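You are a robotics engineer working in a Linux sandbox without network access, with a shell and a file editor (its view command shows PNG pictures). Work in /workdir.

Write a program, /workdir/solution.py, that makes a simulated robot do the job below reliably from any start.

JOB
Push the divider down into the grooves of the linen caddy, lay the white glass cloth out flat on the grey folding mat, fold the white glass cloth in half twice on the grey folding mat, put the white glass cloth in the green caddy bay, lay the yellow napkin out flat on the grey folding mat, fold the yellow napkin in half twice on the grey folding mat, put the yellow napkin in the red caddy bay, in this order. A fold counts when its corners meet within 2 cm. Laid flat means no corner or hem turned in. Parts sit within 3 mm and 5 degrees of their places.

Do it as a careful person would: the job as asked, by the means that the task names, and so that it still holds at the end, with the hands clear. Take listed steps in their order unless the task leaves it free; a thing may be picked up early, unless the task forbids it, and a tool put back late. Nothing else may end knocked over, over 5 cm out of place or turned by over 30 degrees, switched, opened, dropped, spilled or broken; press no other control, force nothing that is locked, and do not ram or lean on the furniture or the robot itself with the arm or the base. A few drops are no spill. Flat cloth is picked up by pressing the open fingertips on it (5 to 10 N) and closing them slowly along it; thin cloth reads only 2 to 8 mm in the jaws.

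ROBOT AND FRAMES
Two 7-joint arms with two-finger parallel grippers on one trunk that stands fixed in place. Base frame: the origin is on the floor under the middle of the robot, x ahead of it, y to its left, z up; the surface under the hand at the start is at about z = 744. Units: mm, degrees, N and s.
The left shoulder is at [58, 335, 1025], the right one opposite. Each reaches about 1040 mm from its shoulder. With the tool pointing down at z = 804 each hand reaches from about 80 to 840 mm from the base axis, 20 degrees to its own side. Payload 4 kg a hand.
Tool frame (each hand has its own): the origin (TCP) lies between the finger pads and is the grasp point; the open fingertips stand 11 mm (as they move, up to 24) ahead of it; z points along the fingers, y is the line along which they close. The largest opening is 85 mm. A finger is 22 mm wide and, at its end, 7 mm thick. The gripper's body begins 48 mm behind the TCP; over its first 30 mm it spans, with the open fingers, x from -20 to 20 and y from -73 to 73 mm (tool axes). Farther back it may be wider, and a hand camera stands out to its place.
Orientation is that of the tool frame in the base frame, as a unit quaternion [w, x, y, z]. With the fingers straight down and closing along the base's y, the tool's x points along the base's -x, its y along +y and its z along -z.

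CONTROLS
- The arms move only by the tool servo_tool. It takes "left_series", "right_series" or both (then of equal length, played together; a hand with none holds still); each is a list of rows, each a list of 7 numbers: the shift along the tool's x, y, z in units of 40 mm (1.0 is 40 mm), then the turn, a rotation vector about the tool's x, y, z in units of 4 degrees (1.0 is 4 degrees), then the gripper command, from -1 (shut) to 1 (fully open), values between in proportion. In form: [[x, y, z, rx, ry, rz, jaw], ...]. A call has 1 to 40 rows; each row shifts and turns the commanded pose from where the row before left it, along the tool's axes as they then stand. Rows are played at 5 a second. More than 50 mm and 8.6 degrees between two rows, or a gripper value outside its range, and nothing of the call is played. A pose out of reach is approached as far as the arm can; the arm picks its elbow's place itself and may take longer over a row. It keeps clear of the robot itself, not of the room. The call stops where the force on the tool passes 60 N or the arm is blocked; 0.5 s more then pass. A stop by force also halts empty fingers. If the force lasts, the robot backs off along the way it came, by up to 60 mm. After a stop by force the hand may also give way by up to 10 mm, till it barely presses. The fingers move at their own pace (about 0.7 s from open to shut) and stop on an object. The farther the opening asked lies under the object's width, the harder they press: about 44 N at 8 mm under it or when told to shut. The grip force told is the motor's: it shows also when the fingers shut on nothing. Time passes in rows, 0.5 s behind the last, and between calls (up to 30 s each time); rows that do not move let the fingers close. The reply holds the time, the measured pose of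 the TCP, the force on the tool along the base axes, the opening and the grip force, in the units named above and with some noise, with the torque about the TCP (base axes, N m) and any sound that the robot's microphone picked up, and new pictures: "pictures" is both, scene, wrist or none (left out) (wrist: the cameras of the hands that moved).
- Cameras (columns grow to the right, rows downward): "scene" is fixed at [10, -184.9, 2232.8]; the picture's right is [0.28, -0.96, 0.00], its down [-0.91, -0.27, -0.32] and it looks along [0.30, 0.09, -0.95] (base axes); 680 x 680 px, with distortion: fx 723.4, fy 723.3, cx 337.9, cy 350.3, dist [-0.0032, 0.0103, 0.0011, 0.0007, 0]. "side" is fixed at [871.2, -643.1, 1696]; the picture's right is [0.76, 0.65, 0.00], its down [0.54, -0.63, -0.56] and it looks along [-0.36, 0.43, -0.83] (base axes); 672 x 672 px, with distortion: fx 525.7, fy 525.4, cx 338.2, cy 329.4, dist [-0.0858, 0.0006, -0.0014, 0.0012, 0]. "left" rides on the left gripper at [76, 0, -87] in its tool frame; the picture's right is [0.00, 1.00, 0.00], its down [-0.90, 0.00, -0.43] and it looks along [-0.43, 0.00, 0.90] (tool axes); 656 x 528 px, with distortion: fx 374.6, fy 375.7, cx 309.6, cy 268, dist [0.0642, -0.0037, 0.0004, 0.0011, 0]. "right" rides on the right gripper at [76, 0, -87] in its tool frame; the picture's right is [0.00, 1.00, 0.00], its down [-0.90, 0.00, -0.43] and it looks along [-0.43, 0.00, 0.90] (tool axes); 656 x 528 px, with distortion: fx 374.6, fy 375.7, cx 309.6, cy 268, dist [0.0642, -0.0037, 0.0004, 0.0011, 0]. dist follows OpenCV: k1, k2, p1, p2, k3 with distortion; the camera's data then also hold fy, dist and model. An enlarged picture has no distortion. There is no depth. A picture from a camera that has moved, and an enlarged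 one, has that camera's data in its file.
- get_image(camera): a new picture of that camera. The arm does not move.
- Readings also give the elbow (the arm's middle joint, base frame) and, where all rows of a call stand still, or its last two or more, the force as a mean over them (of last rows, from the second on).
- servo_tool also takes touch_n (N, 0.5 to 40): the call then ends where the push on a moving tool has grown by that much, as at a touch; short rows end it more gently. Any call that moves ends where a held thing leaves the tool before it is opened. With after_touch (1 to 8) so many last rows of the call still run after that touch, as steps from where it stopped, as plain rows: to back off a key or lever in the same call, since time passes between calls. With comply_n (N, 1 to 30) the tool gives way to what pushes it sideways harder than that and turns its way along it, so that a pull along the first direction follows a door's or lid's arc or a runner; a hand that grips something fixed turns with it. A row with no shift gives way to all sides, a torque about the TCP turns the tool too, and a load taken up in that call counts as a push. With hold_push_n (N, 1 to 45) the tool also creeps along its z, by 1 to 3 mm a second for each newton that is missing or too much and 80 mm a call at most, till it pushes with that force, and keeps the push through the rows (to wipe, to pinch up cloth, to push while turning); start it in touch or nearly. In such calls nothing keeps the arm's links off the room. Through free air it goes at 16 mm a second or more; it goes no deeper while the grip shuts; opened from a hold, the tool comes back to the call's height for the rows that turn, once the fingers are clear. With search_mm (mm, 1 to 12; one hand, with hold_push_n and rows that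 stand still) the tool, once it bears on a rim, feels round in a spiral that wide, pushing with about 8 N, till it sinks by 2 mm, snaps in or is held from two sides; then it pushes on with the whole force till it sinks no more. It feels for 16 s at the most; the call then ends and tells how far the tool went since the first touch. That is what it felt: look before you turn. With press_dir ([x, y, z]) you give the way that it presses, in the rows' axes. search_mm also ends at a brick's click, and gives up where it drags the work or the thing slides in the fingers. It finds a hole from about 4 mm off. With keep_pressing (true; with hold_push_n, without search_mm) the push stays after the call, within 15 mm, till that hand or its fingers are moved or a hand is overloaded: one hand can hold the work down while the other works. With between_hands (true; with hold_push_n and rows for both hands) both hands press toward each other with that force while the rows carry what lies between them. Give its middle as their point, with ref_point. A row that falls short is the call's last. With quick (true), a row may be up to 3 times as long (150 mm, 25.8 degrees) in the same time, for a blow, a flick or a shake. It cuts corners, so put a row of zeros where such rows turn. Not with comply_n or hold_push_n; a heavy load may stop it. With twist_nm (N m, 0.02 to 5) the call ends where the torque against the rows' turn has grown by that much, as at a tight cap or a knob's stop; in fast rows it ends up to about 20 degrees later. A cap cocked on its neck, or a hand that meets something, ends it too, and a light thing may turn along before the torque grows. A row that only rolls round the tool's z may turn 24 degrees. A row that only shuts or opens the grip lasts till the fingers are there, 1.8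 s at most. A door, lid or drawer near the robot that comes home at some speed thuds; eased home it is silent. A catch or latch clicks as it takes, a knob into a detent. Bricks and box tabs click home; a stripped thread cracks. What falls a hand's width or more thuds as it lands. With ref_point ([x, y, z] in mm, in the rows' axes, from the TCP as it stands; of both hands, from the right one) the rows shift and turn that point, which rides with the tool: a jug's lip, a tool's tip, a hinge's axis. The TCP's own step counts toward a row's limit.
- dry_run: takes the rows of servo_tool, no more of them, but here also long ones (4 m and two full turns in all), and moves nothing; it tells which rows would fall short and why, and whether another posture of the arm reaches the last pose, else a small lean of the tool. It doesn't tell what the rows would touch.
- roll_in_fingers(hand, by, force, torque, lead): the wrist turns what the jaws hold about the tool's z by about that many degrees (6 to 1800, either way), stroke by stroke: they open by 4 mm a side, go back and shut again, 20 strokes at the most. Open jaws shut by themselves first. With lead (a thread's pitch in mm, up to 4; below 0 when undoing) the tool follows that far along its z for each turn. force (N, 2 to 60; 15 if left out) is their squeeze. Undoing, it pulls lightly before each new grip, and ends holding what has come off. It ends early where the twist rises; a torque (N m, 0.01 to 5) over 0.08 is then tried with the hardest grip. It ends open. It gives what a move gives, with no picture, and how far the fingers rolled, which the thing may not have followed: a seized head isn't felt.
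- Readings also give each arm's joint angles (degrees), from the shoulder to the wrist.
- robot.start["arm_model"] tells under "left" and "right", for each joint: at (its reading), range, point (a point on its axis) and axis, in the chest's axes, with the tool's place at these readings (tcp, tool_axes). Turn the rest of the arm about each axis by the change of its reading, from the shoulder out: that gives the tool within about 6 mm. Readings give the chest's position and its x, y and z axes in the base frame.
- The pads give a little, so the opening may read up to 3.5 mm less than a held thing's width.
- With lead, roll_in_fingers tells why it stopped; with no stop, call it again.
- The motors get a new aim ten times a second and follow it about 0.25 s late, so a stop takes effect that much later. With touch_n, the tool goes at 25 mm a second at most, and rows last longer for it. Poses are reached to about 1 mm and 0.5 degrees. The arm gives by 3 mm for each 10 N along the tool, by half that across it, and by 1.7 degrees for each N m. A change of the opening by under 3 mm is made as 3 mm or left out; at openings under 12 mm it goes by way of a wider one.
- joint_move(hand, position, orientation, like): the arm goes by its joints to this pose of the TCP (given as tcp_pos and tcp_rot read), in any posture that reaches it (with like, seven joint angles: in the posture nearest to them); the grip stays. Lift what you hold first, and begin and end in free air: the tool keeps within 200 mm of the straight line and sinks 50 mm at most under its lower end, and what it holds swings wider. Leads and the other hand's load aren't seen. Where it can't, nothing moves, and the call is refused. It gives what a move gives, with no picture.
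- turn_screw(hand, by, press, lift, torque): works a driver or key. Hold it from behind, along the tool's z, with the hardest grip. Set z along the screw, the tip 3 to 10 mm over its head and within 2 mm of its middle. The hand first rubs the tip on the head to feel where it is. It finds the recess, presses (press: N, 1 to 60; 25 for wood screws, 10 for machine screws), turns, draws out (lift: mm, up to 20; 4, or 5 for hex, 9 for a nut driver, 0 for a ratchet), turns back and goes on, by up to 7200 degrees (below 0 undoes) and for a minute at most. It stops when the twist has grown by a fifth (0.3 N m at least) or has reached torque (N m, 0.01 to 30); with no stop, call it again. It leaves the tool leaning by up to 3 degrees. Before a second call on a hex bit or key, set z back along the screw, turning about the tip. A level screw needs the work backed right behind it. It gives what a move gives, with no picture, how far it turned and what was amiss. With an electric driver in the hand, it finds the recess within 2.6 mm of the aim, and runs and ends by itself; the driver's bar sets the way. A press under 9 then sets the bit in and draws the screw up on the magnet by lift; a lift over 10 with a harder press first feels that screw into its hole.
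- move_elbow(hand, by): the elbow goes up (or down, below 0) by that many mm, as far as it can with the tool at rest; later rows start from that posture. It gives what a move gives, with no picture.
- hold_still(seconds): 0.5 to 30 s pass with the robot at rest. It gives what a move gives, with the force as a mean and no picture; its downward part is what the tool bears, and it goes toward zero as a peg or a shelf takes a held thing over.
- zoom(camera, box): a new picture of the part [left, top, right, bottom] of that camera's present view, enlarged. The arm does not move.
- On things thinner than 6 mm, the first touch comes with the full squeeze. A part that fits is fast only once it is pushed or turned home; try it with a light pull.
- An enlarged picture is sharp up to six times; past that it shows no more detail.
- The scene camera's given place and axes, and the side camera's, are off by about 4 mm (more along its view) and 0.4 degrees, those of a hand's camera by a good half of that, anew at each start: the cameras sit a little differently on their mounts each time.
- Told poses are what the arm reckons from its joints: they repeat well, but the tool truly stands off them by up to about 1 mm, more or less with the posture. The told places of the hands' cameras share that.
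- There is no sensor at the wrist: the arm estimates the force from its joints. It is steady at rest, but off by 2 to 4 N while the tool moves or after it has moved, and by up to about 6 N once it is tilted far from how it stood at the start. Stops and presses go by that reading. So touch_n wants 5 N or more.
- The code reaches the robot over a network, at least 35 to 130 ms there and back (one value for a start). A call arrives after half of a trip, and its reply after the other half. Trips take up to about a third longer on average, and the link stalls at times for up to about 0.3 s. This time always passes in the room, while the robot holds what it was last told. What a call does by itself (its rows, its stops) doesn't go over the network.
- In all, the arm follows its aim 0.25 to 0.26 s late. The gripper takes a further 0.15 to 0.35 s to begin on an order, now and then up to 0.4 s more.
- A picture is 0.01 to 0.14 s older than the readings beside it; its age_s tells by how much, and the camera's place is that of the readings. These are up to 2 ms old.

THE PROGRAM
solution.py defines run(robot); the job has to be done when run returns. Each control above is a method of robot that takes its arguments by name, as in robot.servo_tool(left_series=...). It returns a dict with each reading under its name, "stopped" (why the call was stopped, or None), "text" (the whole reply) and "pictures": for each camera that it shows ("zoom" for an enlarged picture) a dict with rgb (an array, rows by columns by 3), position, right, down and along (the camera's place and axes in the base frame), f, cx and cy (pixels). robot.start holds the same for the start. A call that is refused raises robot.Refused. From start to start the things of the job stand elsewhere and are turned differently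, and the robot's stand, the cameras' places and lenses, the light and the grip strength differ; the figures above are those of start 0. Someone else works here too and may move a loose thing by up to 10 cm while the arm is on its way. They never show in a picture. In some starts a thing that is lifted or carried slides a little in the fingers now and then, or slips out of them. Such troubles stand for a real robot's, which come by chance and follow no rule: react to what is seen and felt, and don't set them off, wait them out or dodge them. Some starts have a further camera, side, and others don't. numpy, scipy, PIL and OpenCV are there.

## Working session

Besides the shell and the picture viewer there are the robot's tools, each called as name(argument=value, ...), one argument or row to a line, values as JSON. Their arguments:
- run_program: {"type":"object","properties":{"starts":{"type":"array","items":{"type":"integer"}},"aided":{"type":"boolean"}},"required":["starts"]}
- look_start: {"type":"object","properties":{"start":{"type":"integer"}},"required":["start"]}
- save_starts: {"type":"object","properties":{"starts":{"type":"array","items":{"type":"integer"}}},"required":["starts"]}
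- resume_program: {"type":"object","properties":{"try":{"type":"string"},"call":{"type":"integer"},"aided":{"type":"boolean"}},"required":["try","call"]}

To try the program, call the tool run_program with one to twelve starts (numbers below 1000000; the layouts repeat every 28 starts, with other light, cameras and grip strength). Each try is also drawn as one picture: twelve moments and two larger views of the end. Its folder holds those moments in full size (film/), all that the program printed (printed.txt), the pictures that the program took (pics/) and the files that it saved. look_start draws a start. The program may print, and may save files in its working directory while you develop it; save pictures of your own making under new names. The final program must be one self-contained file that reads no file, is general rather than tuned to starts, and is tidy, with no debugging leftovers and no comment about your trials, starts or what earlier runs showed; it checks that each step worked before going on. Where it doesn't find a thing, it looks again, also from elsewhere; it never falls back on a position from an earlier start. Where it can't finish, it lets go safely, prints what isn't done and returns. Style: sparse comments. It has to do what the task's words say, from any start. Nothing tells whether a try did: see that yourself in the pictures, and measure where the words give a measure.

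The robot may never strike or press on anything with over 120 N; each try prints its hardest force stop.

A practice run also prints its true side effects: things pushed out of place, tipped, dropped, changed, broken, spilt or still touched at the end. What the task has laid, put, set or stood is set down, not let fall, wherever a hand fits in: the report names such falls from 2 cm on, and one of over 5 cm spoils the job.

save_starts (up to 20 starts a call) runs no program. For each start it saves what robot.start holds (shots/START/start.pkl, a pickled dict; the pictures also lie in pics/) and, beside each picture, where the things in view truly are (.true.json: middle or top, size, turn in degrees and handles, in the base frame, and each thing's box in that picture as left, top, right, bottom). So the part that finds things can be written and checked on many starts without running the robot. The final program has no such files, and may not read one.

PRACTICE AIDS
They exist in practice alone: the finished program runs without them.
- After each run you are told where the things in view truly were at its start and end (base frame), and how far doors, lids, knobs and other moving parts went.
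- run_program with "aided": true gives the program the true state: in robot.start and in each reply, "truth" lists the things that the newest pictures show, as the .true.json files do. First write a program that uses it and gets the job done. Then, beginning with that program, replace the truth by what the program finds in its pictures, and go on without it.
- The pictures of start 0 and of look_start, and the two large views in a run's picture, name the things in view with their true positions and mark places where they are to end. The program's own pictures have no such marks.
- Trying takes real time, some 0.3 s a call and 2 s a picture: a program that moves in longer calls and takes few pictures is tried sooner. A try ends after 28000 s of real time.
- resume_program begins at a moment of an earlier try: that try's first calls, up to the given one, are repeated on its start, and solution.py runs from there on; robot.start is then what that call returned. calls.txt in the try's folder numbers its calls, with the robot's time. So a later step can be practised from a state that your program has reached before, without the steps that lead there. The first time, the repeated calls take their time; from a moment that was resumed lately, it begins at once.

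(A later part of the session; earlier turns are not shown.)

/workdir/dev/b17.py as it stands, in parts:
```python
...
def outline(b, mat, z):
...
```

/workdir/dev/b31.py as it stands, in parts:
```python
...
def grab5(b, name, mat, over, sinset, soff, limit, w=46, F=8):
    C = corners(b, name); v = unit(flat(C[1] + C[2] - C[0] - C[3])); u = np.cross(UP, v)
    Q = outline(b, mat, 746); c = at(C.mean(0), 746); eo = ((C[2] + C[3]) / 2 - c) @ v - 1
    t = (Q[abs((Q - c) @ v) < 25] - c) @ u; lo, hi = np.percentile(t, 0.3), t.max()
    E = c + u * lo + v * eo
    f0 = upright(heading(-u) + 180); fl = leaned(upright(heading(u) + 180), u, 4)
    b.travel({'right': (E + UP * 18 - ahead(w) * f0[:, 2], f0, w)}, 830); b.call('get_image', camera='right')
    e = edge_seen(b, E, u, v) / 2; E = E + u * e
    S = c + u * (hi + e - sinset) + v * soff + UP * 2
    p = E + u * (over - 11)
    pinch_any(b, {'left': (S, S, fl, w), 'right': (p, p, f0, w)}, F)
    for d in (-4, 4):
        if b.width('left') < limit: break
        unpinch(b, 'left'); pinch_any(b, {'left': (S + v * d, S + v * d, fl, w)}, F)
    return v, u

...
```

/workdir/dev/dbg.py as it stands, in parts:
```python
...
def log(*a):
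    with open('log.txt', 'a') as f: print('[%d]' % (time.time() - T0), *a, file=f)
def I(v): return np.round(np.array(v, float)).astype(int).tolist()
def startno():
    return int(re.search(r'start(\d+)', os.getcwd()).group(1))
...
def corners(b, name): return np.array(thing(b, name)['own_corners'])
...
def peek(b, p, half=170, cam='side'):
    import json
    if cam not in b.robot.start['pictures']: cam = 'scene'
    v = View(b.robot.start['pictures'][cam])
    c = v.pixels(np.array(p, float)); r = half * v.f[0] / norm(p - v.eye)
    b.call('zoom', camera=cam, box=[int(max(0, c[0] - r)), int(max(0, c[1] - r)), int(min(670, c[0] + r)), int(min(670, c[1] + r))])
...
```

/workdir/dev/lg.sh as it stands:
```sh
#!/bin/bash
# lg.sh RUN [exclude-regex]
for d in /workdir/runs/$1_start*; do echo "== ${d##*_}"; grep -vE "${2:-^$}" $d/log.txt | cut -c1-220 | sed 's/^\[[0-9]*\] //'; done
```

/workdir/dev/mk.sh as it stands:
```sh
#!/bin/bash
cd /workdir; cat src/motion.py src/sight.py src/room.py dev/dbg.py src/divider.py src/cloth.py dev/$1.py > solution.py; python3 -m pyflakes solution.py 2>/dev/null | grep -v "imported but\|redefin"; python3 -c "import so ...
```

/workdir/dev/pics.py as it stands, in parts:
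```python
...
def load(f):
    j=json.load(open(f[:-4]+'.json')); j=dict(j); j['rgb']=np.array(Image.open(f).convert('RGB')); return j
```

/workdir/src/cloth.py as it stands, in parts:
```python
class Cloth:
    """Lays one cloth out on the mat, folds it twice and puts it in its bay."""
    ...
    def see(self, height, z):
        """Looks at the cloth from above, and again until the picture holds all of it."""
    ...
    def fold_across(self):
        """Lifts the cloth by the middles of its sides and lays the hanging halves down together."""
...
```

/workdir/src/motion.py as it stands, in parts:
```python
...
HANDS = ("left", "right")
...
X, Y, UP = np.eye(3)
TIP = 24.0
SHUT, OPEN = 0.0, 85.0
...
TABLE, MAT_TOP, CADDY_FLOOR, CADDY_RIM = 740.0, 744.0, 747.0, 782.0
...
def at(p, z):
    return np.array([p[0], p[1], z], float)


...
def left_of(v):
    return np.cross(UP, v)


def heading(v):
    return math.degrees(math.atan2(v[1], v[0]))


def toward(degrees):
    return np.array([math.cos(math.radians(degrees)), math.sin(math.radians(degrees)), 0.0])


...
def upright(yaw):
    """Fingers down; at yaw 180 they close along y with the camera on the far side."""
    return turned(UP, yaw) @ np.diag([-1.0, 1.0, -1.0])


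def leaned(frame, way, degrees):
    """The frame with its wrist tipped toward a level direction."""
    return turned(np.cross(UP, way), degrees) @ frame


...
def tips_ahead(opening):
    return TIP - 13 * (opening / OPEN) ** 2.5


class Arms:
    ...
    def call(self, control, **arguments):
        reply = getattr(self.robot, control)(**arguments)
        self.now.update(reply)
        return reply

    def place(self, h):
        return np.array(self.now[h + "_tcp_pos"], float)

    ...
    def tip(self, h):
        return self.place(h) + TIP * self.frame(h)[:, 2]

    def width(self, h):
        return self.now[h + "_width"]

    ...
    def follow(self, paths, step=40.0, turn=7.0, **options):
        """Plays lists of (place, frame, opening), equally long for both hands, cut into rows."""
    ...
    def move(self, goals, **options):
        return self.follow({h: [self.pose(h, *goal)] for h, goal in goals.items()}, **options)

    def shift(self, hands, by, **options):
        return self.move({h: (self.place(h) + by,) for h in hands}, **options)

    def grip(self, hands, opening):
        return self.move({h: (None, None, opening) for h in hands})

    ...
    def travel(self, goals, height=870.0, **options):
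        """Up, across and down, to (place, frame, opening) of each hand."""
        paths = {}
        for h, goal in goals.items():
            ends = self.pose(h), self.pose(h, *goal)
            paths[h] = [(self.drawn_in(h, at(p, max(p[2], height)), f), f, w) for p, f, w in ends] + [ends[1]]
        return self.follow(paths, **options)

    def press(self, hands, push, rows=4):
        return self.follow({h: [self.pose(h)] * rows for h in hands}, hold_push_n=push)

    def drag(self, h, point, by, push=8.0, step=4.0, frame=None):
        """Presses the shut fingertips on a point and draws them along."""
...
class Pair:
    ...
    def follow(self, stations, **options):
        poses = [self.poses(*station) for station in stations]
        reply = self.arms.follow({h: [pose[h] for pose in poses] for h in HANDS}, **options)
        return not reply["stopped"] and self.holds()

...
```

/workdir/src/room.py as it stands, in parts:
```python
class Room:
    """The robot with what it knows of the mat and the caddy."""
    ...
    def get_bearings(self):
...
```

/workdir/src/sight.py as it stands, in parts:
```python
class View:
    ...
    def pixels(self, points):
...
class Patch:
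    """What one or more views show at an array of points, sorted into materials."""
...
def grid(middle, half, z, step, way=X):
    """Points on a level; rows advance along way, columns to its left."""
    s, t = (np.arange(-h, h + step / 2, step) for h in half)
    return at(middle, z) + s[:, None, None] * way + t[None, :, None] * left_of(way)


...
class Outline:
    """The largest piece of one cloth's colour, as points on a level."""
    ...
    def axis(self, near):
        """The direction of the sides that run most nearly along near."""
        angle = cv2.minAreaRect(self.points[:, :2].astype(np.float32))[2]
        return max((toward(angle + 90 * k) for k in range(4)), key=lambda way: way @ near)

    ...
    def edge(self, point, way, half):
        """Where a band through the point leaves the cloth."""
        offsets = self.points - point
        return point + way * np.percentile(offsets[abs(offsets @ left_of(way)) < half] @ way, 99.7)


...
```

```bash
cd /workdir; dev/lg.sh 047 | awk '/==|VARIANT|spots|hang s|SPREAD|TROUBLE|!!/{print} /spots/{getline; getline; print}' | sed 's/\[\[.*\]\] 7/ 7/; s/ at \[[^]]*\]//' | cut -c1-140
```

```text
== start12
VARIANT white 11 12 0 (22, 30, 8, 0)
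white spots gapL [7, -3] gapR [1, 14] len 343 360  762.0 0.53 t 151 [[116, 0], [-18, 0]]
  pinch [(7.2, 24.2, 749), (2.8, 5.9, 746)]
  hang s [-23, 3, 5, -22] b [23, 26, 45, 29] z [34, 33, 23, 31] [(3.2, 29.0), (2.4, 5.0)]
white draped a [4, -10, 4, 2] b [-9, 0, 12, -2] SPREAD 22 782.0 0.25 t 180
white see a [4, -10, 4, 2] b [-9, 0, 12, -2] SPREAD 22 779.0 0.27 t 197
white gripped a [1, -10, 6, 2] b [-8, -1, 12, -3] SPREAD 21 782.0 0.26 t 215
white gate a [-4, -7, 7, 5] b [-6, -3, 12, -3] SPREAD 22 816.0 0.24 t 220
white down a [-6, -6, 6, 7] b [0, -5, 10, -5] SPREAD 20 786.0 0.26 t 224
white see a [-7, -6, 6, 7] b [0, -5, 9, -5] SPREAD 19 785.0 0.27 t 228
VARIANT yellow 6 -1 0 (26, 34, 10, 6)
yellow spots gapL [6, -2] gapR [2, 9] len 291 302  759.0 0.53 t 342 [[143, 4], [-9, 1]]
  pinch [(2.4, 8.5, 745), (1.6, 29.2, 745)]
  hang s [-23, 2, -1, -14] b [56, 77, 68, 51] z [30, 30, 24, 29] [(2.4, 7.7), (1.6, 29.5)]
yellow draped a [1, 0, 0, -1] b [-7, 12, 7, -12] SPREAD 24 774.0 0.27 t 370
yellow see a [1, 0, -1, 0] b [-7, 12, 8, -12] SPREAD 24 767.0 0.27 t 387
yellow gripped a [-8, 6, 4, -3] b [-1, 8, 5, -12] SPREAD 21 779.0 0.26 t 404
yellow gate a [-18, 16, 13, -11] b [2, 3, 1, -6] SPREAD 34 820.0 0.21 t 409
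yellow down a [-17, 19, 13, -14] b [6, -1, -1, -4] SPREAD 36 781.0 0.25 t 413
yellow see a [-17, 18, 12, -14] b [6, -1, -1, -4] SPREAD 36 774.0 0.27 t 417
== start14
VARIANT white 11 -1 0 (22, 30, 8, 0)
white spots gapL [0, -3] gapR [0, 16] len 342 361  772.0 0.52 t 151 [[133, 4], [-16, 5]]
  pinch [(3.1, 10.3, 745), (3.6, 4.8, 746)]
  hang s [-1, 26, 13, 7] b [61, 34, 49, 59] z [32, 34, 27, 28] [(3.1, 10.3), (2.1, 33.2)]
white draped a [5, -8, -2, 5] b [12, -18, -3, 10] SPREAD 32 780.0 0.26 t 179
white see a [5, -8, -2, 5] b [12, -18, -3, 9] SPREAD 33 772.0 0.28 t 196
white gripped a [1, -6, 0, 6] b [14, -19, -4, 9] SPREAD 34 770.0 0.27 t 214
white gate a [-5, -1, 2, 4] b [15, -20, -3, 8] SPREAD 35 815.0 0.24 t 218
white down a [-8, 2, 3, 3] b [16, -22, -4, 9] SPREAD 41 776.0 0.27 t 223
white see a [-8, 2, 3, 3] b [16, -22, -4, 9] SPREAD 41 774.0 0.28 t 227
VARIANT yellow 6 12 12 (26, 34, 10, 6)
yellow spots gapL [9, -4] gapR [-3, 5] len 293 302  759.0 0.52 t 324 [[127, 3], [3, 3]]
  pinch [(2.7, 4.3, 746), (4.8, 9.6, 747)]
  hang s [-11, 9, 5, -7] b [52, 80, 74, 53] z [27, 34, 24, 23] [(2.1, 32.2), (4.4, 8.7)]
yellow draped a [2, -7, 3, 2] b [-5, 12, 5, -12] SPREAD 25 774.0 0.26 t 353
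yellow see a [3, -7, 2, 1] b [-4, 11, 5, -12] SPREAD 25 766.0 0.28 t 370
yellow gripped a [2, -6, 3, 1] b [-4, 11, 4, -12] SPREAD 23 778.0 0.26 t 384
yellow gate a [-3, 1, 2, 0] b [-2, 7, 5, -11] SPREAD 18 827.0 0.22 t 388
yellow down a [-5, 6, 3, -3] b [1, 6, 5, -11] SPREAD 19 787.0 0.26 t 392
yellow see a [-6, 5, 3, -3] b [0, 5, 5, -11] SPREAD 18 765.0 0.28 t 397
== start16
VARIANT white 11 12 12 (22, 30, 8, 0)
white spots gapL [13, -2] gapR [2, 13] len 344 359  761.0 0.53 t 141 [[119, 2], [1, 2]]
  pinch [(4.2, 31.0, 747), (4.2, 30.8, 747)]
  hang s [-5, 19, 19, -5] b [44, 30, 48, 48] z [30, 38, 26, 29] [(3.4, 30.9), (4.2, 31.5)]
white draped a [9, -14, 1, 4] b [8, -12, -3, 7] SPREAD 31 774.0 0.25 t 168
white see a [8, -15, 2, 5] b [9, -13, -2, 6] SPREAD 32 784.0 0.26 t 186
white gripped a [7, -15, 3, 5] b [9, -12, -3, 6] SPREAD 30 770.0 0.26 t 204
white gate a [-1, -9, 5, 5] b [8, -11, 0, 3] SPREAD 21 817.0 0.24 t 207
white down a [-5, -8, 7, 6] b [9, -10, -2, 2] SPREAD 20 780.0 0.26 t 211
white see a [-5, -8, 7, 7] b [10, -10, -2, 2] SPREAD 21 775.0 0.27 t 215
VARIANT yellow 6 12 0 (26, 34, 10, 6)
yellow spots gapL [2, -1] gapR [-1, 9] len 292 302  759.0 0.53 t 325 [[130, 4], [-11, 4]]
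  pinch [(2.3, 3.6, 746), (1.9, 6.3, 745)]
  hang s [-14, 2, 2, -14] b [44, 65, 70, 48] z [25, 26, 24, 27] [(1.9, 31.1), (1.9, 6.1)]
yellow draped a [1, 0, 1, -2] b [-10, 10, 9, -9] SPREAD 20 771.0 0.26 t 355
yellow see a [1, 0, 1, -2] b [-10, 10, 9, -9] SPREAD 20 766.0 0.28 t 373
yellow gripped a [-4, 1, 3, 0] b [-6, 8, 8, -11] SPREAD 20 763.0 0.27 t 390
yellow gate a [-12, 6, 7, -1] b [-5, 7, 7, -9] SPREAD 23 820.0 0.21 t 395
yellow down a [-14, 9, 10, -5] b [1, 4, 3, -8] SPREAD 24 776.0 0.27 t 399
yellow see a [-14, 9, 10, -5] b [1, 4, 3, -8] SPREAD 24 766.0 0.28 t 403
== start18
VARIANT white 11 12 0 (26, 34, 10, 6)
white spots gapL [6, -4] gapR [3, 13] len 342 359  761.0 0.53 t 148 [[117, 0], [-16, 0]]
  pinch [(2.8, 41.6, 747), (2.5, 5.7, 745)]
  hang s [-13, 25, 26, -15] b [22, 34, 39, 32] z [32, 34, 25, 29] [(2.8, 41.6), (2.5, 5.2)]
white draped a [6, -12, 4, 2] b [-10, 9, 5, -3] SPREAD 26 776.0 0.24 t 178
white see a [6, -12, 4, 2] b [-10, 8, 5, -3] SPREAD 26 770.0 0.26 t 196
white gripped a [5, -12, 4, 2] b [-8, 8, 4, -4] SPREAD 23 764.0 0.26 t 213
white gate a [-6, -9, 7, 7] b [2, 2, 1, -6] SPREAD 18 816.0 0.23 t 216
white down a [-2, 0, 2, 1] b [5, 3, 0, -9] SPREAD 31 782.0 0.25 t 220
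white see a [-2, -2, 2, 2] b [5, 3, 1, -9] SPREAD 29 778.0 0.26 t 224
VARIANT yellow 6 -1 0 (22, 30, 8, 0)
yellow spots gapL [13, -16] gapR [-29, -7] len 292 302  762.0 0.54 t 332 [[143, 4], [-18, 4]]
  pinch [(2.0, 10.7, 746), (2.0, 8.0, 745)]
  hang s [-40, 2, -6, -37] b [45, 62, 95, 62] z [27, 25, 44, 16] [(1.5, 9.4), (2.0, 8.4)]
yellow draped a [3, 1, -18, 14] b [-22, 0, 30, -9] SPREAD 57 784.0 0.27 t 360
yellow see a [3, 1, -19, 14] b [-22, 0, 31, -9] SPREAD 57 787.0 0.28 t 377
yellow gripped a [0, 2, -17, 16] b [-18, -1, 30, -11] SPREAD 52 788.0 0.27 t 394
yellow gate a [-3, 7, -19, 16] b [-15, -2, 25, -7] SPREAD 47 822.0 0.24 t 397
yellow down a [-9, 11, -15, 14] b [-8, -8, 25, -9] SPREAD 44 792.0 0.27 t 404
yellow see a [-9, 11, -15, 14] b [-8, -8, 25, -9] SPREAD 44 790.0 0.28 t 410
== start3
VARIANT white 11 -1 0 (26, 34, 10, 6)
white spots gapL [13, -8] gapR [2, 11] len 338 357  761.0 0.52 t 194 [[133, 2], [-15, 2]]
  pinch [(3.6, 5.2, 745), (2.0, 36.0, 745)]
  hang s [-10, 8, 6, -9] b [69, 56, 50, 51] z [35, 33, 26, 30] [(3.6, 4.2), (2.0, 35.5)]
white draped a [1, -4, 2, 1] b [10, 0, -6, -4] SPREAD 17 774.0 0.26 t 223
white see a [1, -4, 2, 1] b [10, 0, -6, -4] SPREAD 17 771.0 0.27 t 240
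white gripped a [-2, -3, 3, 2] b [11, 0, -7, -4] SPREAD 18 773.0 0.26 t 256
white gate a [-6, -3, 5, 4] b [10, -1, -6, -4] SPREAD 20 818.0 0.22 t 262
white down a [-1, -3, 1, 2] b [12, -2, -7, -3] SPREAD 19 778.0 0.26 t 266
white see a [-1, -4, 1, 3] b [12, -3, -7, -3] SPREAD 19 772.0 0.28 t 270
VARIANT yellow 6 12 12 (22, 30, 8, 0)
yellow spots gapL [8, -2] gapR [-1, 7] len 292 302  759.0 0.53 t 380 [[128, 5], [5, 5]]
  pinch [(3.3, 3.5, 746), (3.3, 36.2, 748)]
  hang s [-17, 8, 11, -12] b [72, 40, 49, 64] z [25, 28, 23, 23] [(2.0, 35.6), (2.6, 35.6)]
yellow draped a [6, -7, -3, 4] b [18, -18, -10, 10] SPREAD 38 772.0 0.25 t 409
yellow see a [5, -6, -3, 3] b [17, -14, -11, 8] SPREAD 33 773.0 0.28 t 426
yellow see a [5, -6, -3, 3] b [17, -14, -11, 8] SPREAD 33 773.0 0.28 t 428
yellow gripped a [2, -5, -1, 4] b [18, -14, -12, 8] SPREAD 33 778.0 0.26 t 445
yellow gate a [-1, -3, 0, 4] b [18, -14, -12, 8] SPREAD 32 830.0 0.22 t 450
yellow down a [-1, -4, 2, 3] b [18, -13, -12, 7] SPREAD 32 792.0 0.27 t 454
yellow see a [-1, -4, 2, 4] b [18, -13, -11, 7] SPREAD 32 777.0 0.28 t 458
== start6
VARIANT white 11 12 12 (26, 34, 10, 6)
white spots gapL [9, -7] gapR [4, 14] len 340 361  762.0 0.52 t 143 [[118, 1], [0, 0]]
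  pinch [(8.4, 14.8, 747), (6.5, 16.9, 747)]
  hang s [-12, 15, 9, -15] b [59, 88, 82, 45] z [36, 49, 29, 28] [(2.4, 26.0), (4.3, 26.3)]
white draped a [6, -26, 8, 11] b [-5, 18, 10, -23] SPREAD 55 773.0 0.27 t 167
white see a [6, -26, 8, 11] b [-5, 18, 10, -23] SPREAD 55 767.0 0.28 t 185
white gripped a [3, -23, 11, 9] b [-5, 18, 9, -22] SPREAD 51 767.0 0.28 t 198
white gate a [-4, -9, 12, 2] b [-5, 20, 8, -23] SPREAD 44 823.0 0.26 t 203
white down a [-2, -2, 4, 1] b [-4, 16, 10, -22] SPREAD 41 782.0 0.27 t 207
white see a [-3, -3, 5, 1] b [-4, 17, 9, -22] SPREAD 41 779.0 0.29 t 211
VARIANT yellow 6 12 0 (22, 30, 8, 0)
yellow spots gapL [12, -3] gapR [0, 7] len 291 302  759.0 0.53 t 302 [[128, 3], [-11, 2]]
  pinch [(6.0, 8.4, 746), (1.7, 25.4, 745)]
  hang s [-25, 0, 2, -24] b [63, 49, 58, 62] z [32, 29, 24, 33] [(1.9, 26.0), (1.7, 25.9)]
yellow draped a [6, -9, 2, 1] b [4, 0, -6, 1] SPREAD 15 778.0 0.25 t 331
yellow see a [6, -9, 2, 1] b [6, 0, -7, 1] SPREAD 17 766.0 0.26 t 347
yellow gripped a [4, -9, 2, 2] b [7, -1, -7, 1] SPREAD 15 764.0 0.26 t 364
yellow gate a [-9, -4, 7, 6] b [11, -3, -8, -1] SPREAD 26 818.0 0.23 t 369
yellow down a [-8, -7, 8, 8] b [12, 0, -9, -4] SPREAD 27 775.0 0.27 t 376
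yellow see a [-8, -7, 8, 8] b [13, 0, -9, -4] SPREAD 28 774.0 0.28 t 379
```

```bash
cd /workdir; ls runs/047_start12/pics | tr '\n' ' '; echo; ls runs/047_start*/pics/*zoom*.png; cat dev/mont.py; python3 dev/mont.py 4 400 $(for s in 12 14 16 18 3 6; do ls runs/047_start$s/pics/*zoom*.png; done)
```

```text
000_left.json 000_left.png 000_right.json 000_right.png 000_scene.json 000_scene.png 000_side.json 000_side.png 005_left.json 005_left.png 005_right.json 005_right.png 006_right.json 006_right.png 008_right.json 008_right.png 009_right.json 009_right.png 013_left.json 013_left.png 016_left.json 016_left.png 017_left.json 017_left.png 030_left.json 030_left.png 050_right.json 050_right.png 068_right.json 068_right.png 075_right.json 075_right.png 084_zoom.json 084_zoom.png 092_right.json 092_right.png 093_right.json 093_right.png 105_right.json 105_right.png 107_left.json 107_left.png 109_left.json 109_left.png 110_left.json 110_left.png 117_left.json 117_left.png 133_right.json 133_right.png 149_right.json 149_right.png 155_right.json 155_right.png 163_zoom.json 163_zoom.png 170_right.json 170_right.png 171_right.json 171_right.png 183_right.json 183_right.png 
runs/047_start12/pics/084_zoom.png
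runs/047_start12/pics/163_zoom.png
runs/047_start14/pics/084_zoom.png
runs/047_start14/pics/161_zoom.png
runs/047_start16/pics/071_zoom.png
runs/047_start16/pics/152_zoom.png
runs/047_start18/pics/078_zoom.png
runs/047_start18/pics/157_zoom.png
runs/047_start3/pics/102_zoom.png
runs/047_start3/pics/179_zoom.png
runs/047_start6/pics/078_zoom.png
runs/047_start6/pics/151_zoom.png
import sys,glob
from PIL import Image, ImageDraw
def mont(files,out,cols=3,w=None):
    ims=[Image.open(f).convert('RGB') for f in files]
    w=w or max(i.width for i in ims)
    ims=[i.resize((w,int(i.height*w/i.width)),Image.LANCZOS) for i in ims]
    h=max(i.height for i in ims); rows=(len(ims)+cols-1)//cols
    W=Image.new('RGB',(cols*w,rows*h))
    for k,(i,f) in enumerate(zip(ims,files)):
        ImageDraw.Draw(i).text((3,3),'/'.join(f.split('/')[-3::2]) if '/pics/' in f else '/'.join(f.split('/')[-2:]),fill=(0,255,255))
        W.paste(i,((k%cols)*w,(k//cols)*h))
    W.save(out)
if __name__=='__main__':
    mont(sys.argv[3:],'/workdir/pics/m.png',int(sys.argv[1]),int(sys.argv[2]))
```

View /workdir/pics/m.png

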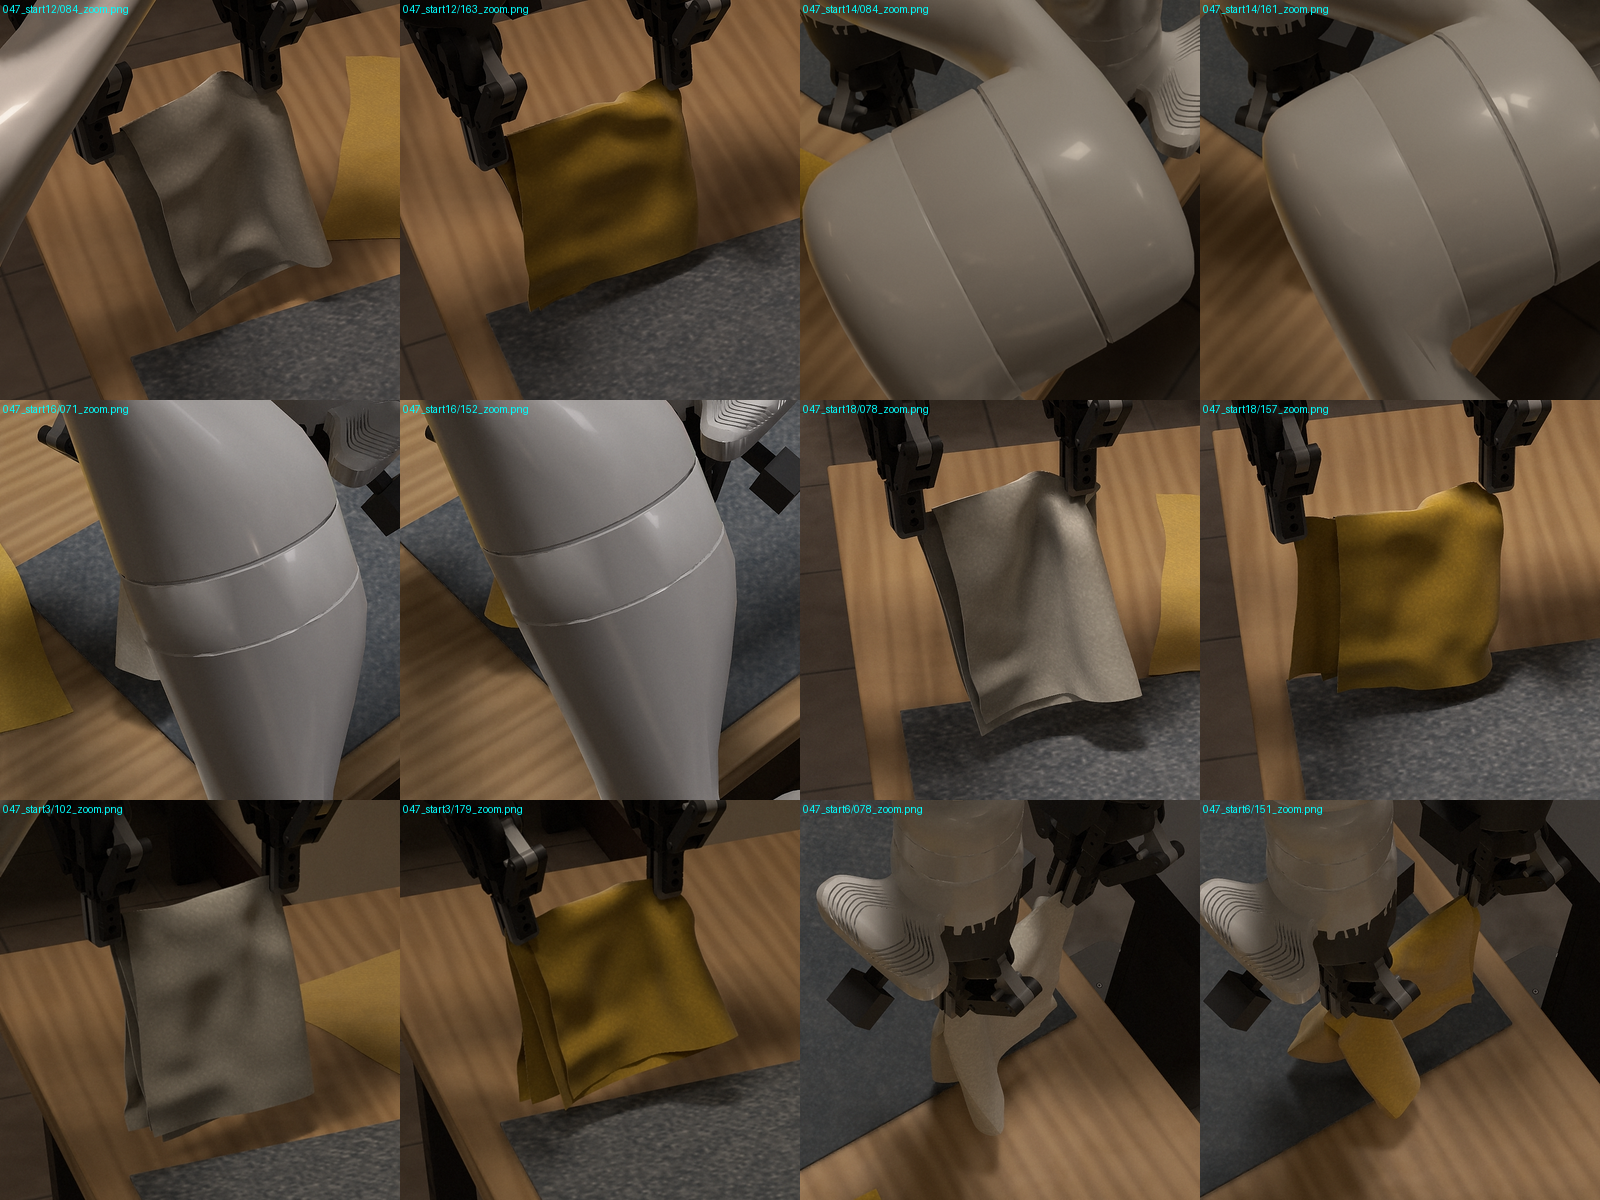

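```bash
cd /workdir; dev/lg.sh 045 | awk '/==/{print} /SPREAD/{print; f=1; next} f&&/pinch|down/{print} /spots/{f=0} /flat/{f=0}' | sed 's/ at \[[^]]*\]//' | cut -c1-120; sed -n 44,66p dev/b27.py; dev/lg.sh 037 | grep -E "==|DECK|FOLD2|END|gripped|drag" | tail -16 | cut -c1-110
```

```text
== start12
== start14
== start16
white see a [5, -5, 0, 0] b [17, -13, -5, 1] SPREAD 31 770.0 0.27 t 170
  pinch [(2.7, 5.9, 746)]
white gripped a [-1, -3, 2, 2] b [19, -13, -6, 0] SPREAD 33 771.0 0.26 t 191
white gate a [6, -7, 0, 2] b [20, -11, -7, -2] SPREAD 34 820.0 0.24 t 195
  down [(85.1, 0.0), (2.3, 5.0)]
white see a [-11, -1, 6, 6] b [22, -12, -7, -3] SPREAD 36 781.0 0.27 t 203
  pinch [(2.3, 4.0, 741), (3.0, 3.9, 741)]
yellow see a [6, -5, 1, -1] b [-6, 0, 11, -5] SPREAD 18 769.0 0.27 t 357
== start19
  pinch [(3.6, 4.8, 742), (2.7, 6.9, 742)]
white see a [10, -15, 2, 3] b [-4, 18, -3, -10] SPREAD 34 785.0 0.28 t 162
white see a [10, -15, 2, 3] b [-4, 18, -3, -10] SPREAD 34 785.0 0.28 t 164
white see a [10, -15, 2, 3] b [-4, 18, -3, -10] SPREAD 34 785.0 0.28 t 171
  pinch [(2.0, 31.8, 746)]
white gripped a [2, -13, 5, 5] b [2, 16, -5, -12] SPREAD 33 785.0 0.26 t 187
white gate a [3, -3, 1, -1] b [1, 19, -8, -13] SPREAD 33 818.0 0.23 t 192
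  down [(85.2, 0.1), (2.0, 31.6)]
white see a [-5, -10, 7, 7] b [11, 14, -9, -15] SPREAD 34 784.0 0.27 t 200
  pinch [(2.0, 31.6, 741), (2.0, 31.6, 741)]
yellow see a [4, -6, 0, 2] b [7, -1, -7, 1] SPREAD 16 769.0 0.27 t 344
== start3
  pinch [(3.3, 5.0, 742), (2.6, 5.3, 742)]
white see a [2, -6, 0, 4] b [19, -6, -13, -1] SPREAD 32 769.0 0.29 t 174
white see a [2, -6, 0, 4] b [19, -6, -13, -1] SPREAD 32 769.0 0.29 t 177
white see a [2, -6, 0, 4] b [19, -6, -13, -1] SPREAD 32 769.0 0.29 t 183
  pinch [(4.0, 35.4, 746)]
white gripped a [-3, -3, 2, 4] b [21, -6, -14, -1] SPREAD 35 770.0 0.28 t 199
white gate a [-3, -2, 2, 3] b [22, -7, -13, -2] SPREAD 35 818.0 0.23 t 205
  down [(85.1, 0.1), (4.0, 36.1)]
white see a [-1, -3, 0, 3] b [21, -8, -12, -1] SPREAD 34 771.0 0.29 t 213
  pinch [(2.3, 5.6, 741), (2.3, 5.6, 741)]
yellow see a [3, -4, 3, -2] b [27, -32, -13, 18] SPREAD 60 773.0 0.29 t 360
  pinch [(0.0, 28.9, 779)]
yellow gripped a [3, -4, 3, -2] b [27, -32, -13, 18] SPREAD 60 773.0 0.29 t 375
yellow gate a [3, -4, 3, -2] b [27, -32, -13, 18] SPREAD 60 773.0 0.29 t 376
  down [(26.4, 0.1), (0.0, 29.4)]
yellow see a [-10, 11, 8, -9] b [26, -30, -10, 15] SPREAD 60 773.0 0.29 t 391
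yellow see a [-10, 11, 8, -9] b [26, -30, -10, 15] SPREAD 60 773.0 0.29 t 394
== start8
  pinch [(3.2, 2.9, 742), (3.2, 5.4, 741)]
white see a [4, -11, 3, 4] b [4, 0, -3, -1] SPREAD 16 775.0 0.27 t 195
  pinch [(7.6, 9.6, 747)]
white gripped a [-2, -9, 5, 6] b [8, -1, -5, -2] SPREAD 15 777.0 0.27 t 223
white gate a [-5, -7, 5, 7] b [14, -1, -8, -5] SPREAD 24 817.0 0.24 t 228
  down [(85.3, 0.2), (1.9, 20.6)]
white see a [-10, -7, 8, 8] b [15, -3, -8, -4] SPREAD 29 776.0 0.28 t 237
  pinch [(2.7, 2.5, 741), (1.9, 21.1, 742)]
yellow see a [3, -5, 2, 0] b [-1, 3, 5, -7] SPREAD 12 766.0 0.27 t 381
yellow see a [3, -5, 2, 0] b [-1, 3, 5, -7] SPREAD 12 766.0 0.27 t 382
  pinch [(10.5, 19.6, 746)]
yellow gripped a [-5, 1, 7, -3] b [0, 2, 4, -7] SPREAD 14 766.0 0.27 t 405
yellow gate a [-8, 4, 9, -4] b [1, 2, 5, -7] SPREAD 18 820.0 0.22 t 410
  down [(85.3, 0.0), (8.9, 16.1)]
yellow see a [-10, 3, 10, -4] b [3, 1, 3, -7] SPREAD 20 769.0 0.27 t 418
    if mode == 'pin':
        inside, roll = 20, 5; w = inside + 8; f = leaned(f0, out, roll)
        pinch_any(b, {'right': (at(edge, 747) - out * (inside - w / 2) + UP * w / 2 * math.sin(math.radians(roll)), at(edge, 747) - out * inside, f, w)}, 8)
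    else:
        inside, roll = 27, 12; w = inside + 7; f = leaned(f0, out, roll)
        pinch_any(b, {'right': (at(edge, 746) - out * (inside - w / 2) + UP * w / 2 * math.sin(math.radians(roll)), at(edge, 746) - out * 10, f, w)}, 6)
    report2(b, name, '  gripped', out, u)
    t0 = flat(b.tip('right')); t1 = flat(B) - d * 150; L = norm(t1 - t0)
    def over(p, way, z, a): g = leaned(closing_along(way), way, a); return {'right': (at(p, z) - TIP * g[:, 2], g, SHUT)}
    seq = []
    for s in np.linspace(0, 1, 11)[1:]:
        p = (2*s**3-3*s*s+1) * t0 + (s**3-2*s*s+s) * L * out + (3*s*s-2*s**3) * t1 + (s**3-s*s) * L * d
        dp = (6*s*s-6*s) * t0 + (3*s*s-4*s+1) * L * out + (6*s-6*s*s) * t1 + (3*s*s-2*s) * L * d
        way = unit(unit(dp) + out * (1 - s) + d * s)
        seq.append(over(p, way, 755 + (H - 10) * s, 0))
    play(b, seq, step=15); u1 = np.cross(UP, d); report2(b, name, '  drag', d, u1)
    r = play(b, [over(B - d * 30, d, 745 + H, 0), over(B + d * 55, d, 790, 0), over(B + d * 70, d, 762, 0)], step=15)
    log('   ', grips(b)[1], r['stopped'])
    b.move({'right': (b.place('right') + d * 4 + UP * 2, None, 26)}, step=3)
    b.shift(['right'], UP * 60)
    report2(b, name, 'END %s %s' % (bay, mode), d, u1)
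  drag a [7, -4, 0, -3] b [2, 4, -2, -5] spread 13 [748, 745, 746, 748] 812.0 0.23
END green scoop a [4, -6, 0, 2] b [8, 0, -3, -5] spread 14 [748, 748, 750, 751] 773.0 0.27
== start67
FOLD2 a [7, -9, 0, 2] b [7, -5, -4, 2] spread 20 [749, 745, 746, 748] 770.0 0.27
DECK a [8, -9, 0, 1] b [1, 1, -2, 0] spread 17 [748, 745, 746, 748] 770.0 0.26
DECK a [4, -5, 3, -2] b [3, 1, -2, -1] spread 10 [749, 745, 747, 748] 770.0 0.26
  gripped a [-2, -2, 6, -2] b [3, 1, -2, -2] spread 10 [750, 745, 747, 748] 769.0 0.26
  drag a [-1, -1, 6, -4] b [4, 2, -3, -3] spread 10 [749, 745, 747, 748] 824.0 0.23
END green scoop a [-5, 0, 8, -3] b [5, 2, -1, -6] spread 13 [751, 748, 750, 751] 769.0 0.27
== start95
FOLD2 a [4, -7, 1, 2] b [11, -2, -5, -5] spread 17 [745, 745, 746, 748] 767.0 0.27
DECK a [6, -7, 0, 1] b [3, 4, 1, -7] spread 14 [748, 745, 747, 748] 769.0 0.27
DECK a [3, -4, 2, -2] b [4, 4, 0, -7] spread 12 [748, 745, 746, 748] 771.0 0.27
  gripped a [3, -4, 2, -2] b [5, 3, 0, -8] spread 13 [748, 745, 746, 748] 770.0 0.26
  drag a [6, -4, 2, -4] b [2, 4, 0, -7] spread 14 [747, 745, 746, 748] 816.0 0.22
END green scoop a [5, -7, 1, 1] b [6, 2, -1, -8] spread 15 [749, 748, 750, 751] 771.0 0.26
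```

```bash
cd /workdir; cat dev/np.py dev/nf.py; python3 - <<'E'
import glob,pickle
for d in sorted(glob.glob('runs/047_start*')):
    print(d[-7:], [(i+1,pickle.load(open(f,'rb'))['tag']) for i,f in enumerate(sorted(glob.glob(d+'/note*.pkl')))if pickle.load(open(f,'rb'))['tag'] in('draped','down')])
E
```

```text
# np.py COLS SIZE half run:start:i,j ... rectified note views -> pics/m.png
import sys,glob,pickle; sys.path.insert(0,'/workdir')
from solution import *
from PIL import Image, ImageDraw
cols,size,half=int(sys.argv[1]),int(sys.argv[2]),float(sys.argv[3]); tiles=[]
for a in sys.argv[4:]:
    run,s,ix=a.split(':')
    N=[pickle.load(open(f,'rb')) for f in sorted(glob.glob(f'/workdir/runs/{run}_start{s}/note*.pkl'))]
    N=[n for n in N if 'view' in n]
    for i in ([int(i) for i in ix.split(',')] if ix else range(len(N))):
        if not -len(N)<=i<len(N): continue
        n=N[i]; v=View(n['view']['picture'],n['view']['mount'],n['view']['grey']); c=np.array(n['t']['centre'],float); z=float(n['points'][0,2]) if len(n['points']) else 745
        st=2*half/size; G=grid(c,(half,half),z,st)[::-1,::-1]
        px=v.pixels(G).astype(np.float32); im=cv2.remap(np.asarray(n['view']['picture']['rgb']),px[...,0],px[...,1],cv2.INTER_CUBIC).astype(float)
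        im=np.clip(im*235/np.percentile(im,99.5),0,255).astype(np.uint8)
        I_=Image.fromarray(im[:size,:size]); d=ImageDraw.Draw(I_)
        for k,p in enumerate(n['C']):
            x,y=(c[1]+half-p[1])/st,(c[0]+half-p[0])/st; d.ellipse([x-2,y-2,x+2,y+2],fill=['red','lime','cyan','magenta'][k])
        d.text((3,3),f'{s}:{i}',fill='red'); tiles.append(I_)
M=Image.new('RGB',(cols*size,-(-len(tiles)//cols)*size))
for k,t in enumerate(tiles): M.paste(t,(k%cols*size,k//cols*size))
M.save('/workdir/pics/m.png')
# prints run:start:index of the views around fold 2
import sys,glob,pickle
out=[]
for d in sorted(glob.glob(f'/workdir/runs/{sys.argv[1]}_start*')):
    N=[pickle.load(open(f,'rb')) for f in sorted(glob.glob(d+'/note*.pkl'))]; k=-1; ix=[]
    for i,n in enumerate(N):
        if 'view' in n: k+=1
        if n['tag']=='spots': ix+=[k+int(o) for o in sys.argv[2].split(',')]
    out.append(f"{sys.argv[1]}:{d.split('start')[1]}:"+','.join(map(str,ix)))
print(' '.join(out))
start12 [(8, 'draped'), (12, 'down'), (22, 'draped'), (26, 'down')]
start14 [(8, 'draped'), (12, 'down'), (21, 'draped'), (25, 'down')]
start16 [(6, 'draped'), (10, 'down'), (20, 'draped'), (24, 'down')]
start18 [(7, 'draped'), (11, 'down'), (21, 'draped'), (25, 'down')]
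_start3 [(9, 'draped'), (13, 'down'), (23, 'draped'), (28, 'down')]
_start6 [(8, 'draped'), (12, 'down'), (21, 'draped'), (25, 'down')]
```

```bash
cd /workdir; python3 dev/np.py 4 440 135 $(python3 dev/nf.py 047 1)
```

```text
(no output)
```

View /workdir/pics/m.png

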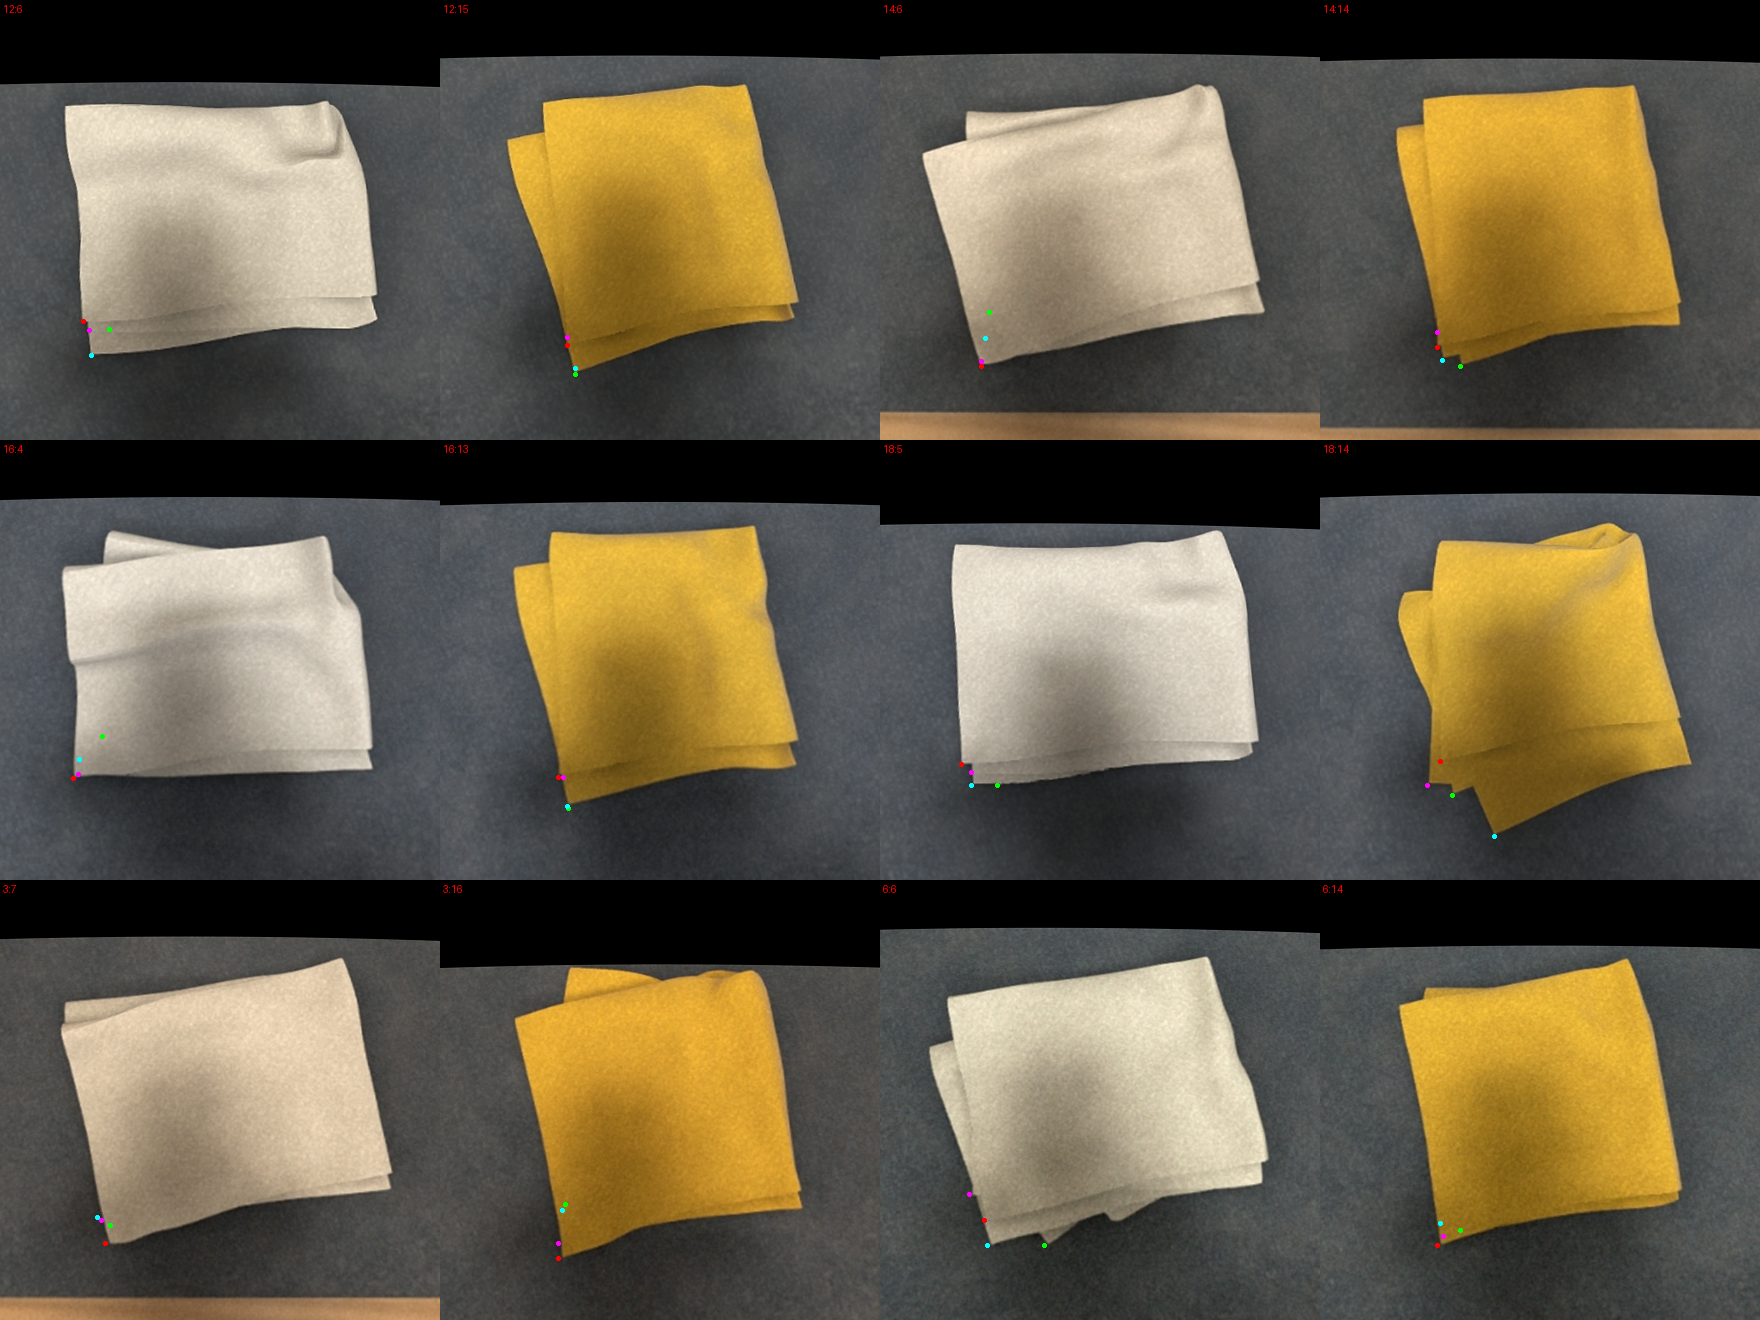

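```bash
cd /workdir; cat > dev/e42.py <<'E'

class Bare(View):
    def shows(self, points):
        p = self.pixels(points); return np.all((p > 1) & (p < np.array(self.rgb.shape[1::-1]) - 2), -1)

def watch(c, line, fresh=True):
    if fresh: c.arms.call('get_image', camera='right')
    v = Bare(c.arms.now['pictures']['right'], c.eyes.mount['right'], c.eyes.grey['right'])
    o = Outline(Patch([v], grid(c.near, (115, 230), 747, 0.8, line)), c.colour)
    return o, o.corners(line)

def s_pinch(c, centre, line, w=46, F=8, roll=0, pin=0, rows=5):
    b = c.arms; way = -left_of(line); f = leaned(leaned(upright(heading(line) + 180), line, 4), way, roll); end = centre + way * pin * w / 2
    def pose(width, lift=0.0): return centre + (end - centre) * (1 - width / w) + lift - tips_ahead(width) * f[:, 2], f, width
    b.follow({'left': [pose(w, UP * 22), pose(w, UP * 3)]}); m0 = np.array(b.now['left_moment'])
    b.press(['left'], F); m1 = np.array(b.now['left_moment'])
    sunk = b.place('left') - pose(w)[0]
    b.follow({'left': [pose(x, sunk) for x in np.linspace(w, 13, rows + 1)[1:]]}, hold_push_n=F); m2 = np.array(b.now['left_moment'])
    b.grip(['left'], SHUT)
    return np.round([(m1 - m0) @ line, (m2 - m0) @ line], 2).tolist()

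VARS = dict(base={}, rollR=dict(roll=2), rollL=dict(roll=-2), pinL=dict(roll=1, pin=-1), F18=dict(F=18), in24=dict(inset=24))

def run(robot):
    room = Room(robot); room.get_bearings(); b = room.arms; n = startno() // 28
    c = Cloth(room, 'white', 280, 360, 'green'); c.see(560, TABLE + 2); c.fold_across(); c.see(420, MAT_TOP + 2)
    line = c.outline.axis(toward(14)); way = -left_of(line); fl = upright(heading(line) + 180); fr = upright(heading(line))
    b.drag('right', at(c.outline.edge(c.near, line, 25) - line * 65, 747), line * 8)
    for k in range(12):
        name = list(VARS)[(k + n) % 6]; V = dict(VARS[name]); inset = V.pop('inset', 12)
        b.travel({'right': (at(c.near - line * 85, 950), fr, SHUT), 'left': (at(c.near + line * 75, 800), fl, 46)}, 830)
        o, K = watch(c, line); mid = (K[2] + K[3]) / 2
        centre = at(o.edge(mid + way * 60, line, 15) / 2 + o.edge(mid - way * 60, line, 15) / 2 - line * inset, 748)
        M = s_pinch(c, centre, line, **V); w = (b.width('left'), b.now['left_finger_force'])
        o2, K2 = watch(c, line); tip = b.tip('left')
        log(name, 'len', round((K[2] - K[3]) @ way), 'gL', round((K2[3] - K[3]) @ way), 'gR', round((K[2] - K2[2]) @ way), 'DIFF', round((2 * tip - K2[2] - K2[3]) @ way), 'tip', I([(tip - centre) @ way, tip[2]]), w, M)
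        if k == 11: break
        b.press(['left'], 8, 2); b.follow({'left': [b.pose('left', b.place('left') - way * V.get('pin', 0) * x / 2, None, x) for x in (14, 26, 38, 46, 46)]}, hold_push_n=8); b.shift(['left'], UP * 40)
        P = {'left': at(K2[3] + way * 25 - line * 12, 748 + TIP), 'right': at(K2[2] - way * 25 - line * 12, 748 + TIP)}
        b.travel({h: (P[h] + UP * 25, fl, SHUT) for h in HANDS}, 810); b.shift(HANDS, -UP * 23); b.press(HANDS, 6, 3)
        back = {'left': -(K2[3] - K[3]) @ way - 3, 'right': (K[2] - K2[2]) @ way + 3}
        b.move({h: (b.place(h) + way * back[h],) for h in HANDS}, step=8, hold_push_n=6); b.shift(HANDS, UP * 35)
E
dev/mk.sh e42
```

```text
(no output)
```

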